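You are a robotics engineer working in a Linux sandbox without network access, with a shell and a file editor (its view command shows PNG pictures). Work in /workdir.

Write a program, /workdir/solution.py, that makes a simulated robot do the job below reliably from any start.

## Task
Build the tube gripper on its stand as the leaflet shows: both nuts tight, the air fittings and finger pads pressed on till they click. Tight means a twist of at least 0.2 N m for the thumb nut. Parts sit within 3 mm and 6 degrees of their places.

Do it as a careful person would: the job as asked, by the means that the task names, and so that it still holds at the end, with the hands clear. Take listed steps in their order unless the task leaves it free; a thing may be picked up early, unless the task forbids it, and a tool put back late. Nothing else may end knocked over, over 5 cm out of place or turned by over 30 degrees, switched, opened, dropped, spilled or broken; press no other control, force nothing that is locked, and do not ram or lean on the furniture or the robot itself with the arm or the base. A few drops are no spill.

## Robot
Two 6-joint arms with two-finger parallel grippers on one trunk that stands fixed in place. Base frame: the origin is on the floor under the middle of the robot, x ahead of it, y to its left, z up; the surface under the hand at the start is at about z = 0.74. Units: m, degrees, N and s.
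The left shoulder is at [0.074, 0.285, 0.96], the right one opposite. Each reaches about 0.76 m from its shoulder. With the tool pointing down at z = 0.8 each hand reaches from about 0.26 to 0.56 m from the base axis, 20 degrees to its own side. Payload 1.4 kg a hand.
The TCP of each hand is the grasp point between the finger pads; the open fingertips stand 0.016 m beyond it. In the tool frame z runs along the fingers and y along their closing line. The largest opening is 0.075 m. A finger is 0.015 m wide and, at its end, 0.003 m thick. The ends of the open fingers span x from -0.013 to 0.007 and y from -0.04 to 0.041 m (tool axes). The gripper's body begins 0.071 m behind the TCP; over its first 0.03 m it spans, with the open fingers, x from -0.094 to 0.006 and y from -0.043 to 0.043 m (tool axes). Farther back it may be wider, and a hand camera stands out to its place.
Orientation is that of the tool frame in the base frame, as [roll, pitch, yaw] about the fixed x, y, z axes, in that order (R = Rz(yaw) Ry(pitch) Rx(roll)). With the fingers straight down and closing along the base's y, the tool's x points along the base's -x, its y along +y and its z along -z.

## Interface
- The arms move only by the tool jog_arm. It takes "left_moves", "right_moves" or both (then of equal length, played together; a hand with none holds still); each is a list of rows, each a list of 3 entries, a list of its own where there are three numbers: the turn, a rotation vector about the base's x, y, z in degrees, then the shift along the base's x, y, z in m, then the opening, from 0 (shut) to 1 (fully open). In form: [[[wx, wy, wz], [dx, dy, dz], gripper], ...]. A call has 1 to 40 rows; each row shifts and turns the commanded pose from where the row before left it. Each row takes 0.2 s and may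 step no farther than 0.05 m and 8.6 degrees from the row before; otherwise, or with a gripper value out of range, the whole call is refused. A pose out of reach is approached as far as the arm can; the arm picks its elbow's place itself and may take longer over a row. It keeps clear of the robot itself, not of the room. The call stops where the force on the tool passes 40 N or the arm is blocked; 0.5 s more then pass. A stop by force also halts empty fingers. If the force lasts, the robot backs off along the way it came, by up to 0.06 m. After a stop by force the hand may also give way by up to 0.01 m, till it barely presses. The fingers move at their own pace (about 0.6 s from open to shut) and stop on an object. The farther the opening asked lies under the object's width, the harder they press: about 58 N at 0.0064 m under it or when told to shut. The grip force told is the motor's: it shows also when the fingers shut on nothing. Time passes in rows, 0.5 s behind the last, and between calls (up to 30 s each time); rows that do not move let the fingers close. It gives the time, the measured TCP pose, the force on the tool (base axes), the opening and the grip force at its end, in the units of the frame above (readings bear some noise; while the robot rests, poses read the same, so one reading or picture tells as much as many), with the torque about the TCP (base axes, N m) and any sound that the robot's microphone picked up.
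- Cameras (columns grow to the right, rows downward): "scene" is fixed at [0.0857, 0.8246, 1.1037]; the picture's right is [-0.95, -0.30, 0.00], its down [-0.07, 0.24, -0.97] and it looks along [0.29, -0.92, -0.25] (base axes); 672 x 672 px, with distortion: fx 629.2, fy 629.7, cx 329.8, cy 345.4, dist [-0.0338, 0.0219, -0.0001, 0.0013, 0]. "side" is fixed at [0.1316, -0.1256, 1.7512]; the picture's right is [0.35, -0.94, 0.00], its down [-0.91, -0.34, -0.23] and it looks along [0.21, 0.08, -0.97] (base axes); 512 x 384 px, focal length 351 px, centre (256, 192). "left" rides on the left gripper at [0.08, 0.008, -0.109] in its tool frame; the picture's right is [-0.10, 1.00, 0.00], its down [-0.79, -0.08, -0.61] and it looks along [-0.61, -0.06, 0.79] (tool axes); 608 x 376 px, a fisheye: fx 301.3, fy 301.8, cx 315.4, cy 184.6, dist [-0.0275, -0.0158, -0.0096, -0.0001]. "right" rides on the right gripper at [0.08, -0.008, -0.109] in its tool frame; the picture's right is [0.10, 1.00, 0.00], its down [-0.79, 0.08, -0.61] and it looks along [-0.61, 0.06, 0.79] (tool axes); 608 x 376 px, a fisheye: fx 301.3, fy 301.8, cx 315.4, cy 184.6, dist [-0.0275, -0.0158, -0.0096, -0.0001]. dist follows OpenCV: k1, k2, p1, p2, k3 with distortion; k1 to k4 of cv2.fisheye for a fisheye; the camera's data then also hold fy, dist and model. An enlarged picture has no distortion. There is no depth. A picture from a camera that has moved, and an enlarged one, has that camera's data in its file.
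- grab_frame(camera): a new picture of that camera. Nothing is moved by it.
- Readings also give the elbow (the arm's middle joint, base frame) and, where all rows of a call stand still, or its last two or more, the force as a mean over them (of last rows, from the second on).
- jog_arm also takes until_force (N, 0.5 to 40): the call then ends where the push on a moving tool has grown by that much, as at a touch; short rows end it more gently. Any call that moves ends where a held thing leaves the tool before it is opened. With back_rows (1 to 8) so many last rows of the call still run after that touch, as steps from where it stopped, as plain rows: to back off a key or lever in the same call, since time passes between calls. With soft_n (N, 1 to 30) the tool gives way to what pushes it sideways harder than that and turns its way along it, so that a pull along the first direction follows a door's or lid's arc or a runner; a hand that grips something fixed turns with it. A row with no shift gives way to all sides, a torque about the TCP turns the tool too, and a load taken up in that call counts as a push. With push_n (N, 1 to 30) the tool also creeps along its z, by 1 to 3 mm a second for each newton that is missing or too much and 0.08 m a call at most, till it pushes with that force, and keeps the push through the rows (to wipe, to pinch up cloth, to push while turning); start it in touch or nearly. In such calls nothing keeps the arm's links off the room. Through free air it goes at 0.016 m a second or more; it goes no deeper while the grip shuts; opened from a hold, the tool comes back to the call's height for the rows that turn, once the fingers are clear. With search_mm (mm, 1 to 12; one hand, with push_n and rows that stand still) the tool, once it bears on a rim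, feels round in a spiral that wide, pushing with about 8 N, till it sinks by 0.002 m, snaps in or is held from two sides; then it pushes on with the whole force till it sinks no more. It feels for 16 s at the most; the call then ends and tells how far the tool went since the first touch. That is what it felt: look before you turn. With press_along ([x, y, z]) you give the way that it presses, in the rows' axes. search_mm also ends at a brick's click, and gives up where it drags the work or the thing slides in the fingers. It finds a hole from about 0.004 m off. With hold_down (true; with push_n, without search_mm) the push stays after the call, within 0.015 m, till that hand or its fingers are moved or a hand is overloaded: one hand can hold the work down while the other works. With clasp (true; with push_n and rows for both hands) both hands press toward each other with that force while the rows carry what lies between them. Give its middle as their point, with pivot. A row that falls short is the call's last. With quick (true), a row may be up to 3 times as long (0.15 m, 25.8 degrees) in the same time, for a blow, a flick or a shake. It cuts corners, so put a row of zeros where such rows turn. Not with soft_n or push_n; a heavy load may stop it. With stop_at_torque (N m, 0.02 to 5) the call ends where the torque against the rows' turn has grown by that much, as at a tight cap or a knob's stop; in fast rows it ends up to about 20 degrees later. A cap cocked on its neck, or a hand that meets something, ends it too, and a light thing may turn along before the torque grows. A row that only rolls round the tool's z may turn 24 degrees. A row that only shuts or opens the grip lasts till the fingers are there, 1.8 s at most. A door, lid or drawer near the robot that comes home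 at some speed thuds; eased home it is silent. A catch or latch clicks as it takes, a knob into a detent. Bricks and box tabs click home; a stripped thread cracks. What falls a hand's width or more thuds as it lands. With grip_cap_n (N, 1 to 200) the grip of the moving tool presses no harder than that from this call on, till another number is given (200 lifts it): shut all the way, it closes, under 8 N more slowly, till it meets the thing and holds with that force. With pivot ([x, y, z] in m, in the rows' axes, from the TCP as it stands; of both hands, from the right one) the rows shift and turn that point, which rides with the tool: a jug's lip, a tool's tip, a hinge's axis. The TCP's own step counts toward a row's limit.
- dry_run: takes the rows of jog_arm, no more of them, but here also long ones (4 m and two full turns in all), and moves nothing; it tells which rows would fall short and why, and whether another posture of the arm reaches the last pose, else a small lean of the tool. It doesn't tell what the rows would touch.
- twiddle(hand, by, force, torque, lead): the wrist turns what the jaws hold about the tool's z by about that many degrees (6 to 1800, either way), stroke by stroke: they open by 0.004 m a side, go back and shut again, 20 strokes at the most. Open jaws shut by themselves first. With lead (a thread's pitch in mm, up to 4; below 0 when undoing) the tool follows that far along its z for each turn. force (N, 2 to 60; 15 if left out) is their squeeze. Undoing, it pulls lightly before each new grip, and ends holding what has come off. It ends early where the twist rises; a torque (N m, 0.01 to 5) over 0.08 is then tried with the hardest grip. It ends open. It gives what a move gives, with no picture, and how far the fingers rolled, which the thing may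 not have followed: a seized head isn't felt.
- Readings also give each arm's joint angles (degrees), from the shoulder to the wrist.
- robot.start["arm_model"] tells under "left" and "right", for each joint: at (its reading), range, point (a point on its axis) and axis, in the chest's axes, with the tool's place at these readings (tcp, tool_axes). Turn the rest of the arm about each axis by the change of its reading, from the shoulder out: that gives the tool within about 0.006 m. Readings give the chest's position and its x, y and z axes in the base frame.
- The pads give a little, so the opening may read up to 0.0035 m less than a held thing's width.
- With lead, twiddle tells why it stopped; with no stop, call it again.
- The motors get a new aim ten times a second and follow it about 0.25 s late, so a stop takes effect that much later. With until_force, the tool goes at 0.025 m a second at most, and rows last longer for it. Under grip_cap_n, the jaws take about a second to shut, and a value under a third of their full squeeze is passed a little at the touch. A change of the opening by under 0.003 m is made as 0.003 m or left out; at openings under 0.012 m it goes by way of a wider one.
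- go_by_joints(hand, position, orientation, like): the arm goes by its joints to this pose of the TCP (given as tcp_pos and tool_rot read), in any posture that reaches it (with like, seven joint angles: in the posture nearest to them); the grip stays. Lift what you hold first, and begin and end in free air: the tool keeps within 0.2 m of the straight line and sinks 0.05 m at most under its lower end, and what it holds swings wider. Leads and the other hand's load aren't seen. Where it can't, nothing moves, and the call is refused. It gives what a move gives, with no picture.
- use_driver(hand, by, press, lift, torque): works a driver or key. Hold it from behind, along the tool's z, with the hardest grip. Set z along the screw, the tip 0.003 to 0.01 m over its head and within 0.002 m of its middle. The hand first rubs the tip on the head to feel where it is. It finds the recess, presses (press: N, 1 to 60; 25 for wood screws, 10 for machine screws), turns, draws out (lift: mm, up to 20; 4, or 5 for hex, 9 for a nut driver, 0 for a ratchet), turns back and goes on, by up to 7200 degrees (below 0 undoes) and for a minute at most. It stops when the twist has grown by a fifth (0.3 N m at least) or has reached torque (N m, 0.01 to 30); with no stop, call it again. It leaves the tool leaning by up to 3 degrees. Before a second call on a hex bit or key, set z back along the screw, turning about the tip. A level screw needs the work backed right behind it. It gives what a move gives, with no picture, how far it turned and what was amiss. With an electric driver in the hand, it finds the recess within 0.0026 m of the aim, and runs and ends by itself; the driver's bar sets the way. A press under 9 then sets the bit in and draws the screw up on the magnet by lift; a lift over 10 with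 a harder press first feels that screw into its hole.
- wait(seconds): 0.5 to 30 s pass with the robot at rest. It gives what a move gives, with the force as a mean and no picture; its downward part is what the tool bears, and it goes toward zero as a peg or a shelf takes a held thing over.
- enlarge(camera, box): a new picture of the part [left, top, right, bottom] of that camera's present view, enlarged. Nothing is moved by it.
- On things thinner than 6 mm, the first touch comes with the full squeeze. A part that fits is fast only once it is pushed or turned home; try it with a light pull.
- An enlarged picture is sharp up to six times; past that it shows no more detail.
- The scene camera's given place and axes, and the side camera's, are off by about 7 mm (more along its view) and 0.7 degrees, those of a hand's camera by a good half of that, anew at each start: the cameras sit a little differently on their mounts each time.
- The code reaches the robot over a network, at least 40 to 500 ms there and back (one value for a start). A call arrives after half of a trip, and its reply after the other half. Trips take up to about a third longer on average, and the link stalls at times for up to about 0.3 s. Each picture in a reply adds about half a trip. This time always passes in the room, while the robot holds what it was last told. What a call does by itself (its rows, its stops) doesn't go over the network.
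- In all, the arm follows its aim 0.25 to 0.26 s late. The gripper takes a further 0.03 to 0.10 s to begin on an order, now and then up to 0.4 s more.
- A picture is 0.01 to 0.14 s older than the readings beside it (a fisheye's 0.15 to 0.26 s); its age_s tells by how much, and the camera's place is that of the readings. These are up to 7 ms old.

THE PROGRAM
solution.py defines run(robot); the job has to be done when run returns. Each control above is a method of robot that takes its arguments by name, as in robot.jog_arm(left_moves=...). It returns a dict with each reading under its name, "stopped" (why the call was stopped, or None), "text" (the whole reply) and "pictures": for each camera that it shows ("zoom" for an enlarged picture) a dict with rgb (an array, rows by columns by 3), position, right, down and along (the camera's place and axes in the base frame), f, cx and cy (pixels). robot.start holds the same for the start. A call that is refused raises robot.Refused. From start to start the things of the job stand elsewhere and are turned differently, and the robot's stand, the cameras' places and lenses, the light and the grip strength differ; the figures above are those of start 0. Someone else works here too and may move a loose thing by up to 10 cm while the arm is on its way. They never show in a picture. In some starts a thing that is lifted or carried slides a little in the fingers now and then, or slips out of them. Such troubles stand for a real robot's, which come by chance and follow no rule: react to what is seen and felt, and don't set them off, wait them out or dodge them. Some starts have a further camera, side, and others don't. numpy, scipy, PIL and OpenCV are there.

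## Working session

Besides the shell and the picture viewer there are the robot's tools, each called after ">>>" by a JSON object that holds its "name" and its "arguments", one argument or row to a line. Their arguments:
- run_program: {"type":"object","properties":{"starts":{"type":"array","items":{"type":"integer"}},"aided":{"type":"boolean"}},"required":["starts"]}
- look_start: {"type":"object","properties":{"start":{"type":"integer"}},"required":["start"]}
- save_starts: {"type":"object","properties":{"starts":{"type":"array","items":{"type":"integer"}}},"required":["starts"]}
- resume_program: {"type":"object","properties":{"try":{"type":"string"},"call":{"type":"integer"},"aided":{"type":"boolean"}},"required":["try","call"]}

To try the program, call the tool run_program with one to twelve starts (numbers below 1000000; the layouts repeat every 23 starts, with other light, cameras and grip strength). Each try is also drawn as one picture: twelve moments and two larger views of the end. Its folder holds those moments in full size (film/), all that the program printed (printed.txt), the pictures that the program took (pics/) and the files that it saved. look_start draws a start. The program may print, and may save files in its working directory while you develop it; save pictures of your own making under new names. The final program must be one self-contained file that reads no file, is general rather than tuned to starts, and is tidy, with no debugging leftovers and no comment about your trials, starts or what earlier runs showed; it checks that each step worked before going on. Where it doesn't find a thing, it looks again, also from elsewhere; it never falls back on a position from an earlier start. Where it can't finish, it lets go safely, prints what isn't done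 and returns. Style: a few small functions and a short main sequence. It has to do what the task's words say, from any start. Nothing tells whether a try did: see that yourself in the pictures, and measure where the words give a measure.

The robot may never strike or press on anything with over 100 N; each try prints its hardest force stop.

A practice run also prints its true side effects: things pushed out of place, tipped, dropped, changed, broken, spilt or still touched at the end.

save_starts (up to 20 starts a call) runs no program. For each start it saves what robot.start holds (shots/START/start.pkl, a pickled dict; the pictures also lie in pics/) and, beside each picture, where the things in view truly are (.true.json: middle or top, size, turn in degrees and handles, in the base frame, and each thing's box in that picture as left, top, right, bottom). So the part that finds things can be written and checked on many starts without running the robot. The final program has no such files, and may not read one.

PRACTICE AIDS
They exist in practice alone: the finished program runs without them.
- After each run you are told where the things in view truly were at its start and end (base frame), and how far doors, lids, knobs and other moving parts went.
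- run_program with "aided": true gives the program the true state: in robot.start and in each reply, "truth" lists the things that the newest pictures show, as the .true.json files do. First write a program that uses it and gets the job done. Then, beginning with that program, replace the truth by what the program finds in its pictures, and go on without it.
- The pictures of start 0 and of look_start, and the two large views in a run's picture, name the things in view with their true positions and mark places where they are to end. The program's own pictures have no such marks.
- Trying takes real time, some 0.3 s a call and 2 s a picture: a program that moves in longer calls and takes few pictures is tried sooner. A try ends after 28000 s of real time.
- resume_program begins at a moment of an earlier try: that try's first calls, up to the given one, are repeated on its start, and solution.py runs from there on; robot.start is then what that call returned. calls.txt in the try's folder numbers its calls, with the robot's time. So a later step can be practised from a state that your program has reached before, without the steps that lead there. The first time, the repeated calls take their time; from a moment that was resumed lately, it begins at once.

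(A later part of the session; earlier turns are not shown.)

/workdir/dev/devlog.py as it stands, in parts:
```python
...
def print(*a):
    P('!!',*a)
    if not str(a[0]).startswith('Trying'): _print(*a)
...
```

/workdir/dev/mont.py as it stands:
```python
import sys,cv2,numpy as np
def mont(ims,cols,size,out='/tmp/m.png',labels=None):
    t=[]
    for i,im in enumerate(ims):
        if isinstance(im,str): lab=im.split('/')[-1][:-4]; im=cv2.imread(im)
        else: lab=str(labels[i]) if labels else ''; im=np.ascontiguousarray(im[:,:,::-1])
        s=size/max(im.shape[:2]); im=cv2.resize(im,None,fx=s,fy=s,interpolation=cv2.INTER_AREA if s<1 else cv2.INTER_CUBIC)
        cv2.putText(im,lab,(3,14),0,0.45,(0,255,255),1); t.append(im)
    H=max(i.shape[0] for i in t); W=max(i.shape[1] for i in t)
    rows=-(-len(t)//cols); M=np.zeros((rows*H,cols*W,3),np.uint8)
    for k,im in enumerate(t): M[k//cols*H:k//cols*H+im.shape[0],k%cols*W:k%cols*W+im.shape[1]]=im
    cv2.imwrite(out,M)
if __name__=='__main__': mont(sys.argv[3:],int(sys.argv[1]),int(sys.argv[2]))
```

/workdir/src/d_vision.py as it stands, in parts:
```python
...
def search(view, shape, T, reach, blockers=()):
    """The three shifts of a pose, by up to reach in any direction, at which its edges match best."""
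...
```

```bash
cd /workdir/runs; cat > ../dev/ins.py <<'E'
import sys,glob,re,collections,numpy as np
T=collections.defaultdict(list)
num=r'\[ *([-\d.]+) +([-\d.]+) +([-\d.]+) *\]'
for d in sorted(glob.glob(f'/workdir/runs/{sys.argv[1]}_*')):
    cur=None
    for l in open(d+'/log.txt'):
        m=re.search(r'\] plan ([a-z ]+) \[.*tilt ([\d.]+) ([\d.]+).* final',l)
        if m: cur=dict(k=m[1],tilt=float(m[3]),s=d.split('start')[1],h=np.zeros(3),p=[])
        if not cur: continue
        m=re.search(r'hold .*shift '+num,l)
        if m: cur['h']+=np.array(m.groups(),float)
        m=re.search(r'push '+num+' left '+num,l)
        if m: cur['p'].append([float(x) for x in m.groups()[2:]])
        if 'sighted' in l or '!!' in l:
            if cur['p']: T[cur['k'].split()[-1]].append(cur)
            cur=None
for k,v in T.items():
    print(k)
    o=[]
    for c in v:
        p=np.array(c['p']); f0=p[0,0]; taps=np.cumprod(p[:,0]==f0).sum(); hard=p[p[:,0]<f0]
        o.append('%s:t%d n%d los%+.1f e%s'%(c['s'],c['tilt'],taps,c['h']@[.5,0,-.86],'%+.1f'%(hard[-1,3]-2) if len(hard) else '?'))
    print('   '+' | '.join(o))
E
python ../dev/ins.py 036; rm -f /tmp/m.png; python ../dev/mont.py 3 440 036_start12/s/141_* 036_start13/s/145_* 036_start18/s/159_*
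```

```text
dowel
   0:t15 n1 los+0.9 e-0.5 | 10:t0 n1 los-0.9 e+0.0 | 10:t0 n1 los-0.9 e+0.2 | 12:t30 n1 los+1.1 e+1.1 | 12:t0 n1 los+0.0 e+1.0 | 13:t30 n1 los+0.6 e+1.2 | 13:t0 n1 los-0.1 e-0.1 | 14:t0 n1 los-0.5 e+0.3 | 14:t30 n1 los+0.6 e+0.3 | 16:t0 n1 los+0.1 e+0.4 | 16:t30 n1 los+0.3 e+1.1 | 18:t15 n1 los+0.1 e+0.5 | 18:t0 n1 los-0.5 e+1.1 | 2:t0 n1 los+0.3 e+1.4 | 3:t30 n1 los+2.2 e+4.7 | 3:t0 n1 los-0.3 e+1.1 | 7:t0 n1 los-1.0 e-0.7 | 7:t0 n16 los-1.4 e-2.9 | 8:t30 n1 los-1.1 e+0.4 | 9:t0 n1 los-0.9 e+0.8 | 9:t15 n1 los-1.1 e+0.1
spacer
   10:t0 n1 los+0.8 e+0.9 | 12:t0 n1 los+0.7 e+0.7 | 13:t15 n1 los+1.8 e-0.7 | 14:t15 n1 los+1.1 e-0.3 | 16:t0 n1 los+1.1 e+2.1 | 18:t0 n1 los-0.1 e+0.7 | 3:t0 n1 los+1.1 e+0.3 | 7:t0 n1 los+0.4 e-0.4 | 9:t1 n1 los+0.4 e+0.4
body
   10:t0 n1 los+0.6 e-0.6 | 10:t15 n1 los+0.3 e+1.9 | 12:t15 n1 los+0.9 e+1.9 | 13:t15 n1 los+0.2 e+1.9 | 14:t30 n1 los+1.2 e+0.5 | 16:t30 n1 los+1.0 e+1.4 | 18:t15 n1 los-0.7 e+0.9 | 3:t15 n1 los-1.9 e+2.6 | 7:t0 n1 los-0.0 e-0.3 | 9:t15 n1 los-1.4 e+0.3
nut
   10:t15 n1 los+0.0 e-2.5 | 10:t0 n1 los+0.6 e-0.9 | 12:t0 n1 los-1.1 e-0.5 | 12:t30 n1 los-0.2 e-1.5 | 13:t45 n1 los-0.7 e-2.0 | 13:t30 n1 los-0.4 e+0.3 | 14:t1 n1 los-0.8 e-2.3 | 14:t46 n1 los-0.4 e-1.5 | 16:t30 n1 los+0.6 e-0.4 | 16:t16 n1 los+0.4 e-0.5 | 18:t0 n1 los-1.7 e-1.2 | 18:t45 n1 los+0.3 e+0.3 | 3:t45 n1 los+0.4 e-0.7 | 3:t45 n1 los+0.4 e-1.8 | 7:t0 n1 los-1.3 e-2.7 | 7:t0 n1 los-2.1 e-1.7 | 9:t15 n1 los-0.7 e-1.5 | 9:t30 n1 los+0.2 e+0.8
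sensor
   10:t15 n3 los+0.9 e+2.2 | 10:t15 n1 los+0.8 e+2.2 | 12:t15 n17 los+5.0 e? | 12:t15 n1 los-2.0 e+1.2 | 12:t15 n1 los-1.3 e+1.7 | 13:t15 n1 los+0.8 e+4.8 | 13:t15 n1 los+0.6 e+2.4 | 14:t15 n1 los+1.2 e+3.1 | 16:t15 n1 los-0.5 e+7.7 | 16:t15 n1 los+0.4 e+1.8 | 18:t45 n1 los-0.4 e+2.1 | 18:t30 n1 los-2.3 e+0.2 | 3:t30 n1 los-1.9 e+0.9 | 3:t30 n1 los-0.9 e+0.8 | 7:t30 n1 los-0.5 e+0.2 | 7:t30 n1 los-2.0 e-0.2
fitting
   10:t45 n1 los-0.4 e+0.4 | 10:t75 n1 los+2.0 e+2.5 | 12:t45 n17 los+7.2 e? | 12:t45 n17 los+6.6 e? | 12:t45 n1 los+4.6 e+2.6 | 12:t45 n17 los+5.2 e? | 12:t45 n17 los+3.3 e? | 12:t45 n17 los+4.6 e? | 12:t60 n7 los+2.8 e+2.9 | 13:t60 n17 los+5.5 e? | 16:t45 n1 los-0.9 e+1.1 | 16:t45 n2 los-2.8 e+2.1 | 18:t60 n6 los+1.3 e+2.5 | 18:t45 n17 los+7.0 e? | 18:t45 n17 los+4.1 e? | 18:t45 n17 los+4.8 e? | 3:t60 n1 los-1.5 e+1.4 | 3:t45 n1 los-1.1 e+0.0 | 7:t45 n1 los+1.2 e+0.3 | 7:t60 n1 los+4.2 e+1.8
finger
   16:t15 n1 los-0.9 e-1.1 | 16:t45 n1 los+1.0 e+0.9 | 3:t30 n1 los+1.1 e+0.6 | 3:t30 n1 los-0.5 e+0.2 | 7:t15 n1 los-1.2 e-0.1 | 7:t0 n1 los-0.9 e+0.0
pad
   16:t45 n1 los-0.9 e+1.6 | 16:t60 n7 los+4.1 e-0.4 | 3:t60 n1 los+0.8 e-1.1 | 3:t60 n1 los+2.7 e+0.6 | 3:t60 n1 los-0.5 e-1.1 | 3:t60 n1 los+0.0 e+0.3 | 3:t60 n8 los-4.0 e+1.1 | 3:t60 n1 los-7.0 e-8.0 | 3:t60 n1 los+0.4 e+1.0 | 7:t45 n2 los+0.6 e-2.2 | 7:t44 n1 los+0.8 e+1.1
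```

View /tmp/m.png

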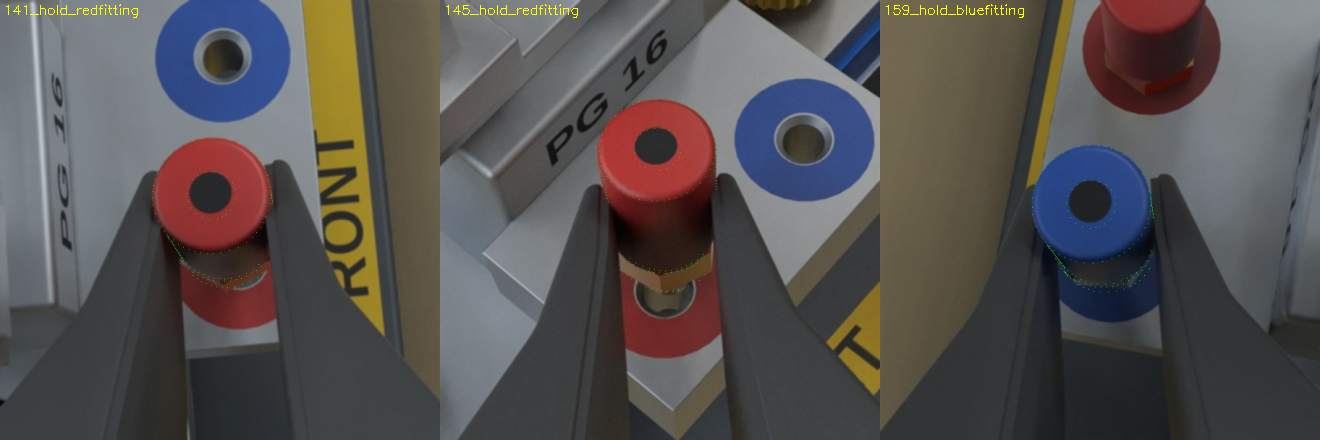

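```bash
cd /workdir && wc -l src/* && cat src/a_math.py src/b_shape.py src/c_parts.py
```

```text
  127 src/a_math.py
   82 src/b_shape.py
  103 src/c_parts.py
  187 src/d_vision.py
  134 src/e_find.py
  120 src/f_arm.py
  117 src/g_space.py
  292 src/h_look.py
  109 src/i_plan.py
  153 src/j_hand.py
  207 src/k_fit.py
  110 src/l_haul.py
   22 src/m_main.py
 1763 total
"""Builds the tube gripper on its stand. Lengths are in mm, angles in degrees, forces in N."""
import collections
import contextlib
import copy
import functools
import itertools
import operator

import cv2
import numpy as np
from numpy.linalg import inv, norm, solve
from scipy.spatial import ConvexHull
from scipy.spatial.transform import Rotation

X, Y, Z = np.eye(3)
TABLE, BOARD = 740, 750
by_first, by_merit = operator.itemgetter(0), operator.attrgetter("merit")


class Trouble(Exception):
    """A step that did not work out."""


class Stopped(Trouble):
    """A move that the robot ended early."""


# ---------------------------------------------------------------- poses

def pose(turn=(0, 0, 0), shift=(0, 0, 0)):
    """4x4 poses from rotation vectors and shifts; either may be an array of them."""
    w, shift = np.broadcast_arrays(np.radians(turn), shift)
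    angle = norm(w, axis=-1)[..., None, None] + 1e-12
    k = np.cross(np.eye(3), w[..., None, :]) / angle
    T = np.zeros(w.shape[:-1] + (4, 4))
    T[..., :3, :3] = np.eye(3) + np.sin(angle) * k + (1 - np.cos(angle)) * k @ k
    T[..., :3, 3], T[..., 3, 3] = shift, 1
    return T


def spin(axis, angle):
    return pose(np.multiply.outer(angle, axis))


def at(x=0, y=0, z=0):
    return pose(shift=np.stack(np.broadcast_arrays(x, y, z), -1))


def about(point, T):
    """The same turn, about another point."""
    return at(*point) @ T @ at(*-point)


def nudge(step):
    """The pose of a 6-vector: turn, then shift."""
    return pose(step[..., :3], step[..., 3:])


def gap(A, B):
    """The 6-vector that leads from pose A to pose B, in the axes of A."""
    D = inv(A) @ B
    return np.concatenate([Rotation.from_matrix(D[..., :3, :3]).as_rotvec(degrees=True), D[..., :3, 3]], -1)


def place(T, points):
    return points @ np.swapaxes(T[..., :3, :3], -1, -2) + T[..., None, :3, 3]


def unit(v):
    return v / (norm(v, axis=-1, keepdims=True) + 1e-12)


def angle(a, b):
    return np.degrees(np.arccos(np.clip((unit(a) * unit(b)).sum(-1), -1, 1)))


def heading(v):
    return np.degrees(np.arctan2(v[..., 1], v[..., 0]))


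def facing(axis):
    """The least turn that brings z onto the axis."""
    return pose(unit(np.cross(Z, axis) + 1e-9 * X) * angle(Z, axis)[..., None])


def downward(yaw, pitch=0, roll=0):
    """The tool pointing down, leaning by pitch towards the heading yaw, with its camera behind it."""
    return spin(Z, yaw) @ spin(X, roll) @ spin(Y, 180 - np.asarray(pitch))


# ---------------------------------------------------------------- kinematics

AXES = np.array([Z, Y, Y, Y, X, Z])
LINKS = at(*np.array([[20, 0, 0], [0, 0, 264], [-60, 0, 245], [0, 0, 73.9], [0, 0, 0], [44.1, 0, 166.5]]).T)
LOW, HIGH = np.array([[-148, -88, 2, -88, -88, -118], [148, 118, 175, 88, 88, 118]])
STIFFNESS = np.radians([80e3, 80e3, 80e3, 10e3, 10e3, 10e3])


def frames(base, q):
    """The frames of the six joints, before each one turns, and last that of the tool."""
    chain = [at(*base)]
    for i, axis in enumerate(AXES):
        chain.append(chain[-1] @ spin(axis, q[..., i]) @ LINKS[i])
    return chain


def joints(base, T):
    """The joint angles for tool poses; not a number where the arm is too short."""
    wrist = T[..., :3, :] @ [-44.1, 0, -166.5, 1] - base
    yaw = heading(wrist)
    R = spin(Z, -yaw) @ T
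    pitch, side = np.arctan2(R[..., 0, 2], R[..., 2, 2]) % (2 * np.pi), np.arcsin(-R[..., 1, 2].clip(-1, 1))
    roll = heading((spin(X, -np.degrees(side)) @ spin(Y, -np.degrees(pitch)) @ R)[..., 0])
    r, z = norm(wrist[..., :2], axis=-1) - 20 - 73.9 * np.sin(pitch), wrist[..., 2] - 73.9 * np.cos(pitch)
    upper, fore = 264, np.hypot(60, 245)
    cosine = (r * r + z * z - upper ** 2 - fore ** 2) / (2 * upper * fore)
    bend = np.arccos(np.where(abs(cosine) < 1, cosine, np.nan))
    shoulder = np.arctan2(r, z) - np.arctan2(fore * np.sin(bend), upper + fore * np.cos(bend))
    elbow = bend + np.arctan2(60, 245)
    return np.stack([yaw, *np.degrees([shoulder, elbow, pitch - shoulder - elbow, side]), roll], -1)


def leeway(q):
    """Degrees to the nearest joint limit; those to the stretched elbow are worth less."""
    return np.nan_to_num(np.minimum(np.minimum(q - LOW, HIGH - q).min(-1), 0.5 * (q[..., 2] - 23)), nan=-99)


# ---------------------------------------------------------------- shapes

def rect(width, depth, z, x=0, y=0):
    return np.array([[-1, -1, 0], [1, -1, 0], [1, 1, 0], [-1, 1, 0]]) * [width / 2, depth / 2, 0] + [x, y, z]


def ring(diameter, z, x=0, y=0, corners=20):
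    return place(spin(Z, np.arange(corners) * 360 / corners), X[None] * diameter / 2)[:, 0] + [x, y, z]


def slab(width, depth, bottom, top, x=0, y=0):
    return np.vstack([rect(width, depth, z, x, y) for z in (bottom, top)])


def rod(diameter, bottom, top, x=0, y=0, corners=20):
    return np.vstack([ring(diameter, z, x, y, corners) for z in (bottom, top)])


class Shape:
    """Convex solids (corners, colour) and flat marks (outline, colour), as bounding planes and sample points."""

    def __init__(self, solids=(), marks=(), step=2):
        self.solids, self.marks, self.step = list(solids), list(marks), step
        self.planes, self.edges, self.faces = [], [np.zeros((0, 12))], [np.zeros((0, 7))]
        for corners, colour in self.solids:
            self.add_solid(ConvexHull(corners), colour)
        for outline, colour in self.marks:
            normal = unit(np.cross(outline[1] - outline[0], outline[2] - outline[1]))
            for a, b in zip(outline, np.roll(outline, 1, 0)):
                self.add_edge(a, b, normal, normal)
            for triangle in zip(outline[1:], outline[2:], itertools.repeat(outline[0])):
                self.add_face(np.array(triangle), normal, colour)
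        self.edges, self.faces = np.vstack(self.edges), np.vstack(self.faces)
        self.corners = np.vstack([corners for corners, _ in self.solids + self.marks])
        self.middle = (self.corners.min(0) + self.corners.max(0)) / 2
        self.radius = norm(self.corners - self.middle, axis=1).max()

    def add_solid(self, hull, colour):
        self.planes.append(np.unique(hull.equations.round(6), axis=0))
        normals = hull.equations[:, :3]
        for i, triangle in enumerate(hull.simplices):
            self.add_face(hull.points[triangle], normals[i], colour)
            for k, j in enumerate(hull.neighbors[i]):
                if j > i and normals[i] @ normals[j] < 0.9999:
                    self.add_edge(*hull.points[np.delete(triangle, k)], normals[i], normals[j])

    def add_edge(self, a, b, first, second):
        count = int(norm(b - a) / self.step + len(self.edges) * 0.618 % 1)
        points = a + (np.arange(count)[:, None] + 0.5) / max(count, 1) * (b - a)
        self.edges.append(np.c_[points, np.tile(np.r_[unit(b - a), first, second], (count, 1))])

    def add_face(self, triangle, normal, colour):
        count = int(norm(np.cross(*(triangle[1:] - triangle[0]))) / (4 * self.step ** 2) + len(self.faces) * 0.618 % 1)
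        u, v = np.sqrt((np.arange(count) + 0.5) / max(count, 1)), (np.arange(count) * 0.618 + 0.5) % 1
        points = np.c_[1 - u, u * (1 - v), u * v] @ triangle
        self.faces.append(np.c_[points, np.tile(np.r_[normal, colour], (count, 1))])

    def planes_at(self, T):
        return [planes @ inv(T) for planes in self.planes]


def outside(solids, points):
    """How far each point lies outside all the solids, each given by its planes."""
    if not solids:
        return np.full(points.shape[:-1], 999.0)
    planes = np.vstack(solids)
    starts = np.cumsum([0] + [len(p) for p in solids[:-1]])
    return np.maximum.reduceat(points @ planes[:, :3].T + planes[:, 3], starts, -1).min(-1)


def hidden(solids, points, eye, margin=-0.25):
    """Which points the solids, grown by the margin, hide from the eye."""
    if not solids or not len(points):
        return np.zeros(len(points), bool)
    planes = np.vstack(solids)
    starts = np.cumsum([0] + [len(p) for p in solids[:-1]])
    rate = (eye - points) @ planes[:, :3].T + 1e-9
    cross = (margin - points @ planes[:, :3].T - planes[:, 3]) / rate
    enter = np.maximum.reduceat(np.where(rate < 0, cross, 0), starts, 1).clip(0)
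    return (enter < np.minimum.reduceat(np.where(rate > 0, cross, 1), starts, 1).clip(max=1)).any(1)


# ---------------------------------------------------------------- the kit and the hand

ANY, GREY, BLACK, YELLOW, GOLD, ORANGE, RED, BLUE = range(8)
BOTH = (-1, 1)


def finger_pieces(width, sections):
    """Both fingers as convex pieces; a section gives z, the back edge, the inner face's relief and the thickness."""
    cuts = [[(x, width / 2 + relief + y, z) for x in (back, 6) for y in (0, thick)]
            for z, back, relief, thick in sections]
    return [(np.array(a + b) * [1, side, 1], BLACK) for a, b in zip(cuts, cuts[1:]) for side in BOTH]


FINGER = ((16, -6.7, 0, 2.85), (-10.65, -29, 0.65, 6.9), (-30, -47.3, 2.1, 13.5), (-56, -90, 3, 22), (-74, -94, 3, 22))


@functools.cache
def hand(width):
    """The gripper in the tool frame: fingers, rail, motor, and last the camera's stalk and the camera."""
    body = (slab(104, 88, -92, -70, -42), rod(62, -200, -92, -44, 0, 8), slab(90, 24, -135, -119, 32),
            place(at(80, 0, -109) @ spin(Y, -37.6), slab(28, 44, -28, 0)))
    return Shape(finger_pieces(width, FINGER) + [(piece, BLACK) for piece in body], step=5)


def fingertips(width):
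    shape = Shape(finger_pieces(width, FINGER[:3]), step=0.8)
    shape.edges = shape.edges[(abs(shape.edges[:, 5]) > 0.3) | (shape.edges[:, 2] > 15.9)]
    return shape


def fitting(colour):
    stem = np.vstack([ring(3.6, 0), rod(5.9, 1.8, 12)])
    return Shape([(stem, GOLD), (rod(14, 12, 18), GOLD), (rod(13.3, 18, 37.7), colour)], [(ring(5.5, 37.7), ANY)], 0.8)


def body():
    solids = [(slab(152, 40, 0, 6.8), GREY), (slab(45.2, 29.6, 6.8, 62), GREY), (slab(59.6, 15.5, 62, 68), GREY),
              (slab(57.8, 26, 26, 54, 0, 28), BLACK), (slab(58, 38, 32, 48, 0, -34), GREY)]
    marks = []
    for side, colour in zip(BOTH, (RED, BLUE)):
        solids += [(slab(17.6, 19.6, 68, 76, 18 * side), GREY), (slab(6, 10, 76, 119, 18 * side), GREY)]
        marks += [(ring(7.1, 6.8, 62 * side), ANY), (ring(9.3, 6.8, 36 * side, 11), ANY),
                  (rect(10.8, 8.6, 54, 16 * side, 31.2), BLACK), (ring(20.8, 48, 16 * side, -40), colour),
                  (ring(6.3, 48, 16 * side, -40), ANY)]
    return Shape(solids, marks, 2)


def pad():
    ribs = [place(at(8 * side, y, 10) @ spin(Y, 90 * side), rect(16, 1.7, 0)) for side in BOTH for y in (-5, 5)]
    return Shape([(slab(16, 20, 0, 10), ORANGE), (slab(15.8, 19.8, 10, 19.8), ORANGE)],
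                 [(outline, ORANGE) for outline in ribs + [rect(8.5, 12.6, 0)[::-1]]], 0.8)


# Each part's origin is the middle of its underside as it is fitted; the stand's lies on its block between the studs.
SHAPES = {
    "stand": Shape([(slab(188.9, 118.9, -27.6, -11.9, 0, -10.2), BLACK), (slab(152, 48, -11.9, 0), GREY)]
                   + [(rod(5.8, 0, 33.5, 62 * side, 0, 16), ANY) for side in BOTH],
                   [(rect(180.4, 14.3, -11.7, 0, -59.1), YELLOW)]
                   + [(ring(8.6, 0, 36 * side, 10.8), BLACK) for side in BOTH], 2.5),
    "dowel": Shape([(np.vstack([rod(8, 1.6, 30.4), rod(5.7, 0, 32)]), ANY)], step=0.8),
    "spacer": Shape([(slab(152, 44, 0.3, 12), BLUE)],
                    [(ring(size, z, x * side, y)[::way], ANY) for side in BOTH for z, way in ((12, 1), (0.3, -1))
                     for size, x, y in ((7.3, 62, 0), (9.5, 36, 11))], 2),
    "body": body(),
    "nut": Shape([(rod(15, 0, 4.3), GOLD), (rod(25.5, 4.3, 16, corners=32), GOLD)],
                 [(ring(7.3, 16), ANY), (ring(7.3, 0)[::-1], ANY)], 0.8),
    "sensor": Shape([(slab(10, 8, 0, 36.8), YELLOW), (slab(9.85, 7.8, 36.8, 44), BLACK)], step=0.8),
    "red fitting": fitting(RED),
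    "blue fitting": fitting(BLUE),
    "finger": Shape([(slab(16, 19.9, 0, 34), BLACK)],
                    [(rect(6.4, 10.4, 34), BLACK), (rect(6.4, 10.4, 0)[::-1], BLACK)], 0.8),
    "pad": pad(),
    "board": Shape([(slab(600, 320, -10, 0), ANY), (slab(165, 24, 0, 12.5, 202.5, 100), GREY),
                    (slab(80, 24, 0, 15, 157.5, 35), GREY)] + [(slab(8, 60, 0, 10, x, -55), GREY) for x in (-250, -160)],
                   [(ring(size, 12.5, x, 100), BLACK) for x, size in ((135, 9), (180, 7), (225, 9), (270, 7))], 4),
    "neighbours": Shape([(slab(150, 145, -10, 66, 400, 140), ANY),
                         (np.vstack([rect(480, 200, -10, 80, 365), rect(480, 20, 290, 80, 455)]), ANY)], step=50),
    "robot": Shape([(slab(250, 980, 800, 900, 40), ANY)]
                   + [(rod(130, 900, 1020, 60, 300 * side, 8), ANY) for side in BOTH], step=50),
}

# The leaflet's steps: the part, its seat on the stand, the height above it at which it meets its hole or post, the
# height to which it slides under a light push, and that push.
Step = collections.namedtuple("Step", "kind seat entry proud push")
STEPS = ([Step("dowel", at(36 * side, 10.8, -12), 12, 0, 2) for side in BOTH]
         + [Step("spacer", at(), 33.5, 0, 2), Step("body", at(z=12), 21.5, 0, 2)]
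         + [Step("nut", at(62 * side, 0, 18.8), 14.7, 6.5, 2) for side in BOTH]
         + [Step("sensor", at(16 * side, 31.2, 42), 24, 0, 2) for side in BOTH]
         + [Step("red fitting", at(-16, -40, 48), 12, 5.5, 7), Step("blue fitting", at(16, -40, 48), 12, 5.5, 7)]
         + [Step("finger", at(18 * side, 0, 88), 43, 0, 2) for side in BOTH]
         + [Step("pad", at(18 * side, 0, 122), 9, 1.5, 7) for side in BOTH])
CLICKING = ("red fitting", "blue fitting", "pad")
END_FOR_END = ("dowel", "spacer", "finger")


@functools.cache
def built(count):
    """The shape of the stand after that many steps."""
    members = [(SHAPES["stand"], np.eye(4))] + [(SHAPES[step.kind], step.seat) for step in STEPS[:count]]
    return Shape([(place(T, corners), colour) for shape, T in members for corners, colour in shape.solids],
                 [(place(T, corners), colour) for shape, T in members for corners, colour in shape.marks], 1.5)
```

```bash
cd /workdir && cat src/d_vision.py src/e_find.py
```

```text
# ---------------------------------------------------------------- seeing

def ramp(value, zero, one):
    return np.clip((value - zero) / (one - zero), 0, 1)


def tones(rgb, board):
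    """Redness, blueness and lightness, as logarithms relative to the colour of the board."""
    r, g, b = np.moveaxis(np.log((rgb + 8) / (board + 8)), -1, 0)
    return r - g, b - g, (r + g + b) / 3


def colours(rgb, board):
    """How well pixels agree with each of the kit's colours."""
    red, blue, light = tones(rgb, board)
    plain = ramp(abs(red + 0.1), 0.3, 0.2) * ramp(abs(blue - 0.15), 0.35, 0.25)
    brass = ramp(blue, -0.1, -0.35) * ramp(red, 0.45, 0.3)
    return np.array([0 * red, plain * ramp(blue, 0.05, 0.18), plain * ramp(light, -0.2, -0.6), brass, brass,
                     ramp(red, 0.3, 0.45) * ramp(blue, -0.08, -0.2), ramp(red, 0.2, 0.4) * ramp(blue, -0.18, -0.06),
                     ramp(blue, 0.38, 0.55)])


class View:
    """An enlarged picture of a hand camera, with the arm's state when it was taken."""

    def __init__(self, picture, arm):
        self.rgb = cv2.GaussianBlur(picture["rgb"].astype(np.float32), (0, 0), 0.9)
        self.f, self.centre = picture["f"], np.array([picture["cx"], picture["cy"]]) - 0.5
        self.arm, self.q, self.width = arm, arm.q.copy(), arm.width
        self.locate()

    def locate(self):
        self.tool = self.arm.tool(self.q)
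        self.camera = self.tool @ self.arm.mount
        self.eye, self.layers = self.camera[:3, 3], {}
        self.hand = [planes - [0, 0, 0, 1.2] for planes in hand(round(self.width)).planes_at(self.tool)[:-3]]

    def pixels(self, points):
        c = (points - self.eye) @ self.camera[:3, :3]
        return self.centre + self.f * c[..., :2] / c[..., 2:].clip(1)

    def points(self, pixels, z):
        """Where the rays of pixels meet the height z."""
        rays = np.c_[pixels - self.centre, np.full(len(pixels), self.f)] @ self.camera[:3, :3].T
        return self.eye + rays * ((z - self.eye[2]) / rays[:, 2].clip(max=-1))[:, None]

    def zoom(self, point):
        """Pixels to a millimetre at that point."""
        return self.f / max(20, (point - self.eye) @ self.camera[:3, 2])

    def frames(self, points):
        return (abs(self.pixels(points) / self.rgb.shape[1::-1] - 0.5) < 0.49).all(1)

    def shows(self, points, blockers=()):
        inside = self.frames(points)
        inside[inside] = ~hidden(self.hand + list(blockers), points[inside], self.eye)
        return inside

    def sample(self, pixels):
        return cv2.remap(self.rgb, pixels.astype(np.float32), None, cv2.INTER_LINEAR, borderMode=cv2.BORDER_REPLICATE)

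    def maps(self, scale):
        """The shrunken picture as maps from 0 to 255: one for each colour, then edges of eight directions."""
        if scale not in self.layers:
            small = cv2.resize(self.rgb, None, fx=1 / scale, fy=1 / scale, interpolation=cv2.INTER_AREA)
            level = 8 * (small.mean(2, keepdims=True) + 30)
            gx, gy = cv2.Sobel(small, -1, 1, 0) / level, cv2.Sobel(small, -1, 0, 1) / level
            cos, sin = (gx * gx - gy * gy).sum(2), 2 * (gx * gy).sum(2)
            strength, turn = 1 - 1 / (1 + np.hypot(cos, sin) / 0.02 ** 2), np.arctan2(sin, cos)
            edges = [cv2.GaussianBlur(strength * np.cos(turn - k * np.pi / 4).clip(0) ** 2, (0, 0), 0.7)
                     for k in range(8)]
            stack = np.uint8(255 * np.concatenate([colours(small, self.arm.board_colour), edges]))
            self.layers[scale] = np.pad(stack, ((0, 0), (40, 40), (40, 40)))
        return self.layers[scale]


def outline(view, shape, T, blockers, most=700):
    """The edge points that the view shows: in the shape's frame, as pixels, with their normals and lengths there."""
    points, along, first, second = np.hsplit(shape.edges, 4)
    sight = place(inv(T), view.eye[None]) - points
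    a, b = (sight * first).sum(1) > 0, (sight * second).sum(1) > 0
    rounded = abs((first * second).sum(1) - 0.95) < 0.0495
    keep = np.flatnonzero(np.where(rounded, a ^ b, a | b) & view.frames(place(T, points)))
    skip = 1 + len(keep) // most
    keep = keep[::skip][view.shows(place(T, points[keep[::skip]]), shape.planes_at(T) + list(blockers))]
    pixels = view.pixels(place(T, points[keep]))
    tangent = view.pixels(place(T, points[keep] + along[keep])) - pixels
    return points[keep], pixels, unit(tangent[:, ::-1] * [-1, 1]), norm(tangent, axis=1) * shape.step * skip


def patches(view, shape, T, blockers, most=120):
    """Pixels at which the view should show the shape's coloured faces, and those colours."""
    points, normals, colour = place(T, shape.faces[:, :3]), shape.faces[:, 3:6] @ T[:3, :3].T, shape.faces[:, 6]
    area = np.cumsum((unit(view.eye - points) * normals).sum(1).clip(0) * (colour != ANY) * view.frames(points))
    keep = np.searchsorted(area, np.linspace(0, area[-1], most + 2)[1:-1] if area[-1] else [])
    keep = keep[view.shows(points[keep], shape.planes_at(T) + list(blockers))]
    return view.pixels(points[keep]), colour[keep].astype(int)


def slide(view, shape, T, reach, blockers=(), grain=1.0):
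    """Shifts a pose across the view, by up to reach, to where edges and colours match best. Gives match and pose."""
    _, pixels, normals, lengths = outline(view, shape, T, blockers, 200)
    if len(pixels) < 12:
        return 0, T
    zoom = view.zoom(place(T, shape.middle[None])[0])
    scale = int(2 ** np.clip(max(round(np.log2(zoom * grain)), np.ceil(np.log2(zoom * reach / 38))), 0, 4))
    r = min(39, int(reach * zoom / scale) + 1)
    windows = np.lib.stride_tricks.sliding_window_view(view.maps(scale), (2 * r + 1,) * 2, (1, 2))

    def match(pixels, layers, weights):
        u, v = ((pixels + 0.5) // scale).astype(int).T + 40 - r
        return np.tensordot(np.float32(weights / (255 * weights.sum() + 1e-9)), windows[layers, v, u], 1)

    spots, colour = patches(view, shape, T, blockers, 60)
    total = match(pixels, 8 + np.round(heading(normals) / 22.5).astype(int) % 8, lengths)
    total += 0.5 * match(spots, colour, np.ones(len(spots)))
    _, best, _, spot = cv2.minMaxLoc(total)
    return best, at(*view.camera[:3, :2] @ (np.array(spot) - r) * scale / zoom) @ T


def search(view, shape, T, reach, blockers=()):
    """The three shifts of a pose, by up to reach in any direction, at which its edges match best."""
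    points, _, normals, lengths = outline(view, shape, T, blockers, 200)
    if len(points) < 12:
        return []
    points = place(T, points)
    scale = int(2 ** np.clip(round(np.log2(view.zoom(points.mean(0)) * reach / 8)), 0, 4))
    shifts = np.mgrid[-6:7, -6:7, -6:7:1.5].reshape(3, -1).T @ facing(points.mean(0) - view.eye)[:3, :3].T * reach / 6
    maps, found = view.maps(scale), []
    u, v = ((view.pixels(points + shifts[:, None]) + 0.5) // scale + 40).clip(0, np.array(maps.shape[:0:-1]) - 1).astype(int).T
    total = lengths @ maps[8 + np.round(heading(normals) / 22.5).astype(int)[:, None] % 8, v, u]
    for _ in range(3):
        found.append(at(*shifts[total.argmax()]) @ T)
        total[norm(shifts - shifts[total.argmax()], axis=1) < reach / 2.5] = 0
    return found


def seek_edges(view, pixels, normals, reach):
    """For each pixel, the offset to the likeliest edge along its normal and how clear that edge is."""
    steps = np.arange(-reach - 2, reach + 3)
    line = pixels[:, None] + steps[:, None] * normals[:, None]
    profile = sum(view.sample(line + side * normals[:, None, ::-1] * [-1, 1]) for side in (-1.5, 0, 1.5)) / 3
    slope = norm(profile[:, 2:] - profile[:, :-2], axis=2) / 2
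    contrast = slope[:, 1:-1] / (profile[:, 2:-2].mean(2) + 30)
    peaks = (slope[:, 1:-1] >= slope[:, 2:]) & (slope[:, 1:-1] >= slope[:, :-2])
    merit = peaks * (contrast.clip(max=0.06) + 0.1 * contrast) * np.exp(-(steps[2:-2] / reach) ** 2)
    i, j = np.arange(len(pixels)), merit.argmax(1)
    a, b, c = slope[i, j], slope[i, j + 1], slope[i, j + 2]
    offset = steps[j + 2] + np.clip((a - c) / (2 * (a - 2 * b + c) - 1e-9), -0.5, 0.5)
    return offset, peaks[i, j] * ramp(contrast[i, j], 0.008, 0.03)


Fit = collections.namedtuple("Fit", "merit support colour T cov")


def refine(view, shape, T, prior, cov, blockers=(), reaches=(8, 5, 3, 2)):
    """Fits a shape's pose to the edges in a view, from T, given a prior pose and its covariance."""
    trust = inv(cov)
    for reach in reaches:
        points, pixels, normals, lengths = outline(view, shape, T, blockers)
        if len(points) < 12:
            return Fit(-1e9, 0, 0, prior, cov)
        offset, clear = seek_edges(view, pixels, normals, reach)
        relative = inv(view.camera) @ T
        c = place(relative, points)
        push = view.f / c[:, 2:] * np.c_[normals, -(normals * c[:, :2]).sum(1) / c[:, 2]] @ relative[:3, :3]
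        J, step, pull = np.c_[np.radians(np.cross(points, push)), push], np.zeros(6), trust @ gap(T, prior)
        share = lengths * min(1 / 8, 80 / lengths.sum())
        for _ in range(6):
            weight = share * clear / (1 + ((offset - J @ step) / (0.25 * reach + 0.3)) ** 2)
            total = J.T * weight @ J + trust
            step = solve(total, J.T * weight @ offset + pull)
        T = T @ nudge(step)
    zoom = view.zoom(place(T, shape.middle[None])[0])
    support = np.average(clear * np.exp(-((offset - J @ step) / max(1, 0.3 * zoom)) ** 2), weights=lengths)
    spots, colour = patches(view, shape, T, blockers)
    agreement = 1
    if len(spots):
        agreement = colours(view.sample(spots[None])[0], view.arm.board_colour)[colour, np.arange(len(spots))].mean()
    return Fit((support + 0.5 * agreement - 0.7) * lengths.sum() / zoom, support, agreement, T, inv(total))


def spread(turn, shift):
    """The covariance of a pose that is known to within a turn and a shift."""
    return np.diag(np.r_[turn * np.ones(3), shift * np.ones(3)] ** 2)


# ---------------------------------------------------------------- finding things

Kind = collections.namedtuple("Kind", "colour size support rests spins weight")
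UPRIGHT, INVERTED, ON_FACE, ON_SIDE = (0, 0, 0), (0, 180, 0), (0, 90, 0), (90, 0, 0)
FITTING_RESTS = ((ON_FACE, 360), ((0, 103, 0), 360), (INVERTED, 1))

# The colour that gives a part away and the size of that patch, the edge support that a true match reaches, the
# ways it may rest (a tilt, and the range of headings that differ), how often it repeats round z, and its weight.
KINDS = {
    "stand": Kind(YELLOW, 50, 0.45, ((UPRIGHT, 360),), 1, 0),
    "body": Kind(ANY, 70, 0.45, ((UPRIGHT, 360), ((44, 0, 0), 360), ((-51, 0, 0), 360)), 1, 5),
    "spacer": Kind(BLUE, 70, 0.5, ((UPRIGHT, 360),), 1, 2.5),
    "red fitting": Kind(RED, 13, 0.4, FITTING_RESTS, 24, 0),
    "blue fitting": Kind(BLUE, 13, 0.4, FITTING_RESTS, 24, 0),
    "pad": Kind(ORANGE, 18, 0.4, ((UPRIGHT, 180), (INVERTED, 180), (ON_FACE, 360), (ON_SIDE, 360)), 2, 0),
    "nut": Kind(GOLD, 20, 0.4, ((UPRIGHT, 1), (INVERTED, 1), *(((0, t, 0), 360) for t in (25, 50, 70, 90))), 24, 0),
    "sensor": Kind(YELLOW, 8, 0.45, ((UPRIGHT, 180), (ON_FACE, 360), (ON_SIDE, 360)), 2, 0),
    "finger": Kind(BLACK, 18, 0.5, ((UPRIGHT, 180), (ON_FACE, 180), (ON_SIDE, 180)), 2, 0),
    "dowel": Kind(ANY, 8, 0.45, ((UPRIGHT, 1), (ON_FACE, 180)), 24, 0),
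}


class Thing:
    def __init__(self, kind, T):
        self.kind, self.T, self.shape = kind, T, SHAPES[kind]

    def middle(self, T=None):
        return place(self.T if T is None else T, self.shape.middle[None])[0]

    def planes(self):
        return self.shape.planes_at(self.T)


def planes_of(things):
    return [planes for thing in things for planes in thing.planes()]


def blockers_of(view, things, point, radius):
    """The solids of those things that may stand between the view and a ball round the point."""
    near = []
    for thing in things:
        way, offset = unit(view.eye - point), thing.middle() - point
        if norm(offset - way * max(0, offset @ way)) < radius + thing.shape.radius:
            near.append(thing)
    return planes_of(near)


@functools.cache
def rests(kind):
    """For each way in which a thing may lie, its poses by heading: touching z = 0, with its middle on the z axis."""
    shape, step = SHAPES[kind], 8 if SHAPES[kind].radius > 50 else 15
    ways = [spin(Z, np.arange(0, span, step)) @ pose(tilt) @ at(*-shape.middle) for tilt, span in KINDS[kind].rests]
    return [at(z=-place(turns, shape.corners)[..., 2].min(1)) @ turns for turns in ways]


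def alike(shape, A, B):
    """Whether two poses are turned the same, but for the shape's symmetry."""
    a, b = ((shape.corners - shape.middle) @ T[:3, :3].T for T in (A, B))
    return norm(a[:, None] - b, axis=2).min(1).max() < 0.18 * shape.radius


def free_pixels(view, things):
    """The half-size picture's pixels that neither the hand nor known things, nor the board's rim, account for."""
    mask = np.ones(np.array(view.rgb.shape[:2]) // 2, np.uint8)
    pieces = [place(view.tool, corners) for corners, _ in hand(round(view.width)).solids[:-3]]
    for thing in things:
        solids = [place(thing.T, corners) for corners, _ in thing.shape.solids]
        pieces += solids[1:] if thing.kind == "board" else solids
    for corners in pieces:
        if ((corners - view.eye) @ view.camera[:3, 2] > 5).all():
            cv2.fillConvexPoly(mask, cv2.convexHull(np.int32(view.pixels(corners) / 2)), 0)
    return cv2.erode(mask, np.ones((5, 5), np.uint8))


def seeds(view, kind, things):
    """Pixels near which something unaccounted for might be of this kind, each with its strength."""
    maps = view.maps(2)[:, 40:-40, 40:-40] / np.float32(255)
    colour, size = KINDS[kind][:2]
    edges = maps[8:] * free_pixels(view, things)
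    size *= view.zoom(view.points(np.array([view.rgb.shape[1::-1]]) / 2, BOARD)[0]) / 2
    if colour == ANY:
        blurred = np.array([cv2.GaussianBlur(layer, (0, 0), size / 2) for layer in edges])
        cue = 6 * np.sqrt(blurred[:4] * blurred[4:]).max(0)
    else:
        cue = cv2.GaussianBlur(maps[colour] * free_pixels(view, things), (0, 0), size / 2.5)
    peaks = (cue == cv2.dilate(cue, np.ones((int(size) | 1,) * 2, np.uint8))) & (cue > 0.13)
    return [(cue[v, u], np.array([u, v]) * 2 + 0.5) for v, u in np.argwhere(peaks)]


def telling(kind):
    """The middle of the faces whose colour gives a kind away."""
    faces, colour = SHAPES[kind].faces, KINDS[kind].colour
    return faces[(faces[:, 6] == colour) | (colour == ANY), :3].mean(0)


def identify(view, kind, pixel, floor, blockers):
    """The fits of a kind, in the ways it may rest on the floor, that best explain the view round a pixel."""
    shape, guesses = SHAPES[kind], []
    reach, grain = max(0.5 * KINDS[kind].size + 6, shape.radius - 45), min(2.5, 0.4 + shape.radius / 40)
    for turns in rests(kind):
        anchors = place(turns, telling(kind)[None])[:, 0]
        poses = at(*(view.points(pixel[None], floor + anchors[0, 2]) - anchors).T) @ turns
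        guesses += sorted((slide(view, shape, T, reach, blockers, grain) for T in poses), key=lambda pair: -pair[0])[:4]
    if shape.radius > 50:
        guesses = [slide(view, shape, T @ spin(Z, turn), 12, blockers, 1.5) for _, T in guesses for turn in (-6, -2, 2, 6)]
    guesses = sorted(guesses, key=by_first)[:-13:-1]
    fits = [refine(view, shape, T, T, spread(6, 5), blockers) for match, T in guesses if match > 0.8 * guesses[0][0]]
    return sorted(fits, key=lambda fit: -fit.merit)


def plausible(kind, fit, stricter=0):
    return fit.support > KINDS[kind].support + stricter and fit.colour > 0.35


def find_board(views, blockers):
    """The board's pose, from where the views show its colour rather than the table's, and then from its edges."""
    grid = np.stack(np.meshgrid(np.arange(4, 600, 6.0), np.arange(4, 600, 6.0)), -1).reshape(-1, 2)
    points = np.vstack([view.points(grid, BOARD) for view in views])
    red, blue, light = np.hstack([tones(view.sample(grid[None])[0], view.arm.board_colour) for view in views])
    vote = ((abs(blue) < 0.06) * 1.0 - (abs(blue - 0.15) < 0.06)) * (abs(red + 0.04) < 0.09) * (light > -0.5)
    best, bins = (-np.inf, None), [np.arange(-1000, 1000, 5)] * 2
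    for yaw in np.arange(-105, -75):
        x, y, _ = place(spin(Z, -yaw), points).T
        cells = np.histogram2d(x, y, bins, weights=vote)[0] / (np.histogram2d(x, y, bins)[0] + 0.1)
        _, score, _, (j, i) = cv2.minMaxLoc(cv2.blur(cells, (65, 121)))
        best = max(best, (score, spin(Z, yaw) @ at(5 * i - 997.5, 5 * j - 997.5, BOARD)), key=by_first)
    T, cov = best[1], spread([0.1, 0.1, 1.5], [6, 6, 0.5])
    for reaches, view in itertools.product(((12, 8, 5), (5, 3, 2)), views):
        fit = refine(view, SHAPES["board"], T, T, cov + spread([0.01, 0.01, 0.1], [0.7, 0.7, 0.1]), blockers, reaches)
        if fit.support > 0.4:
            T, cov = fit.T, fit.cov
    return at(*T[:2, 3], BOARD) @ spin(Z, heading(T[:3, 0]))
```

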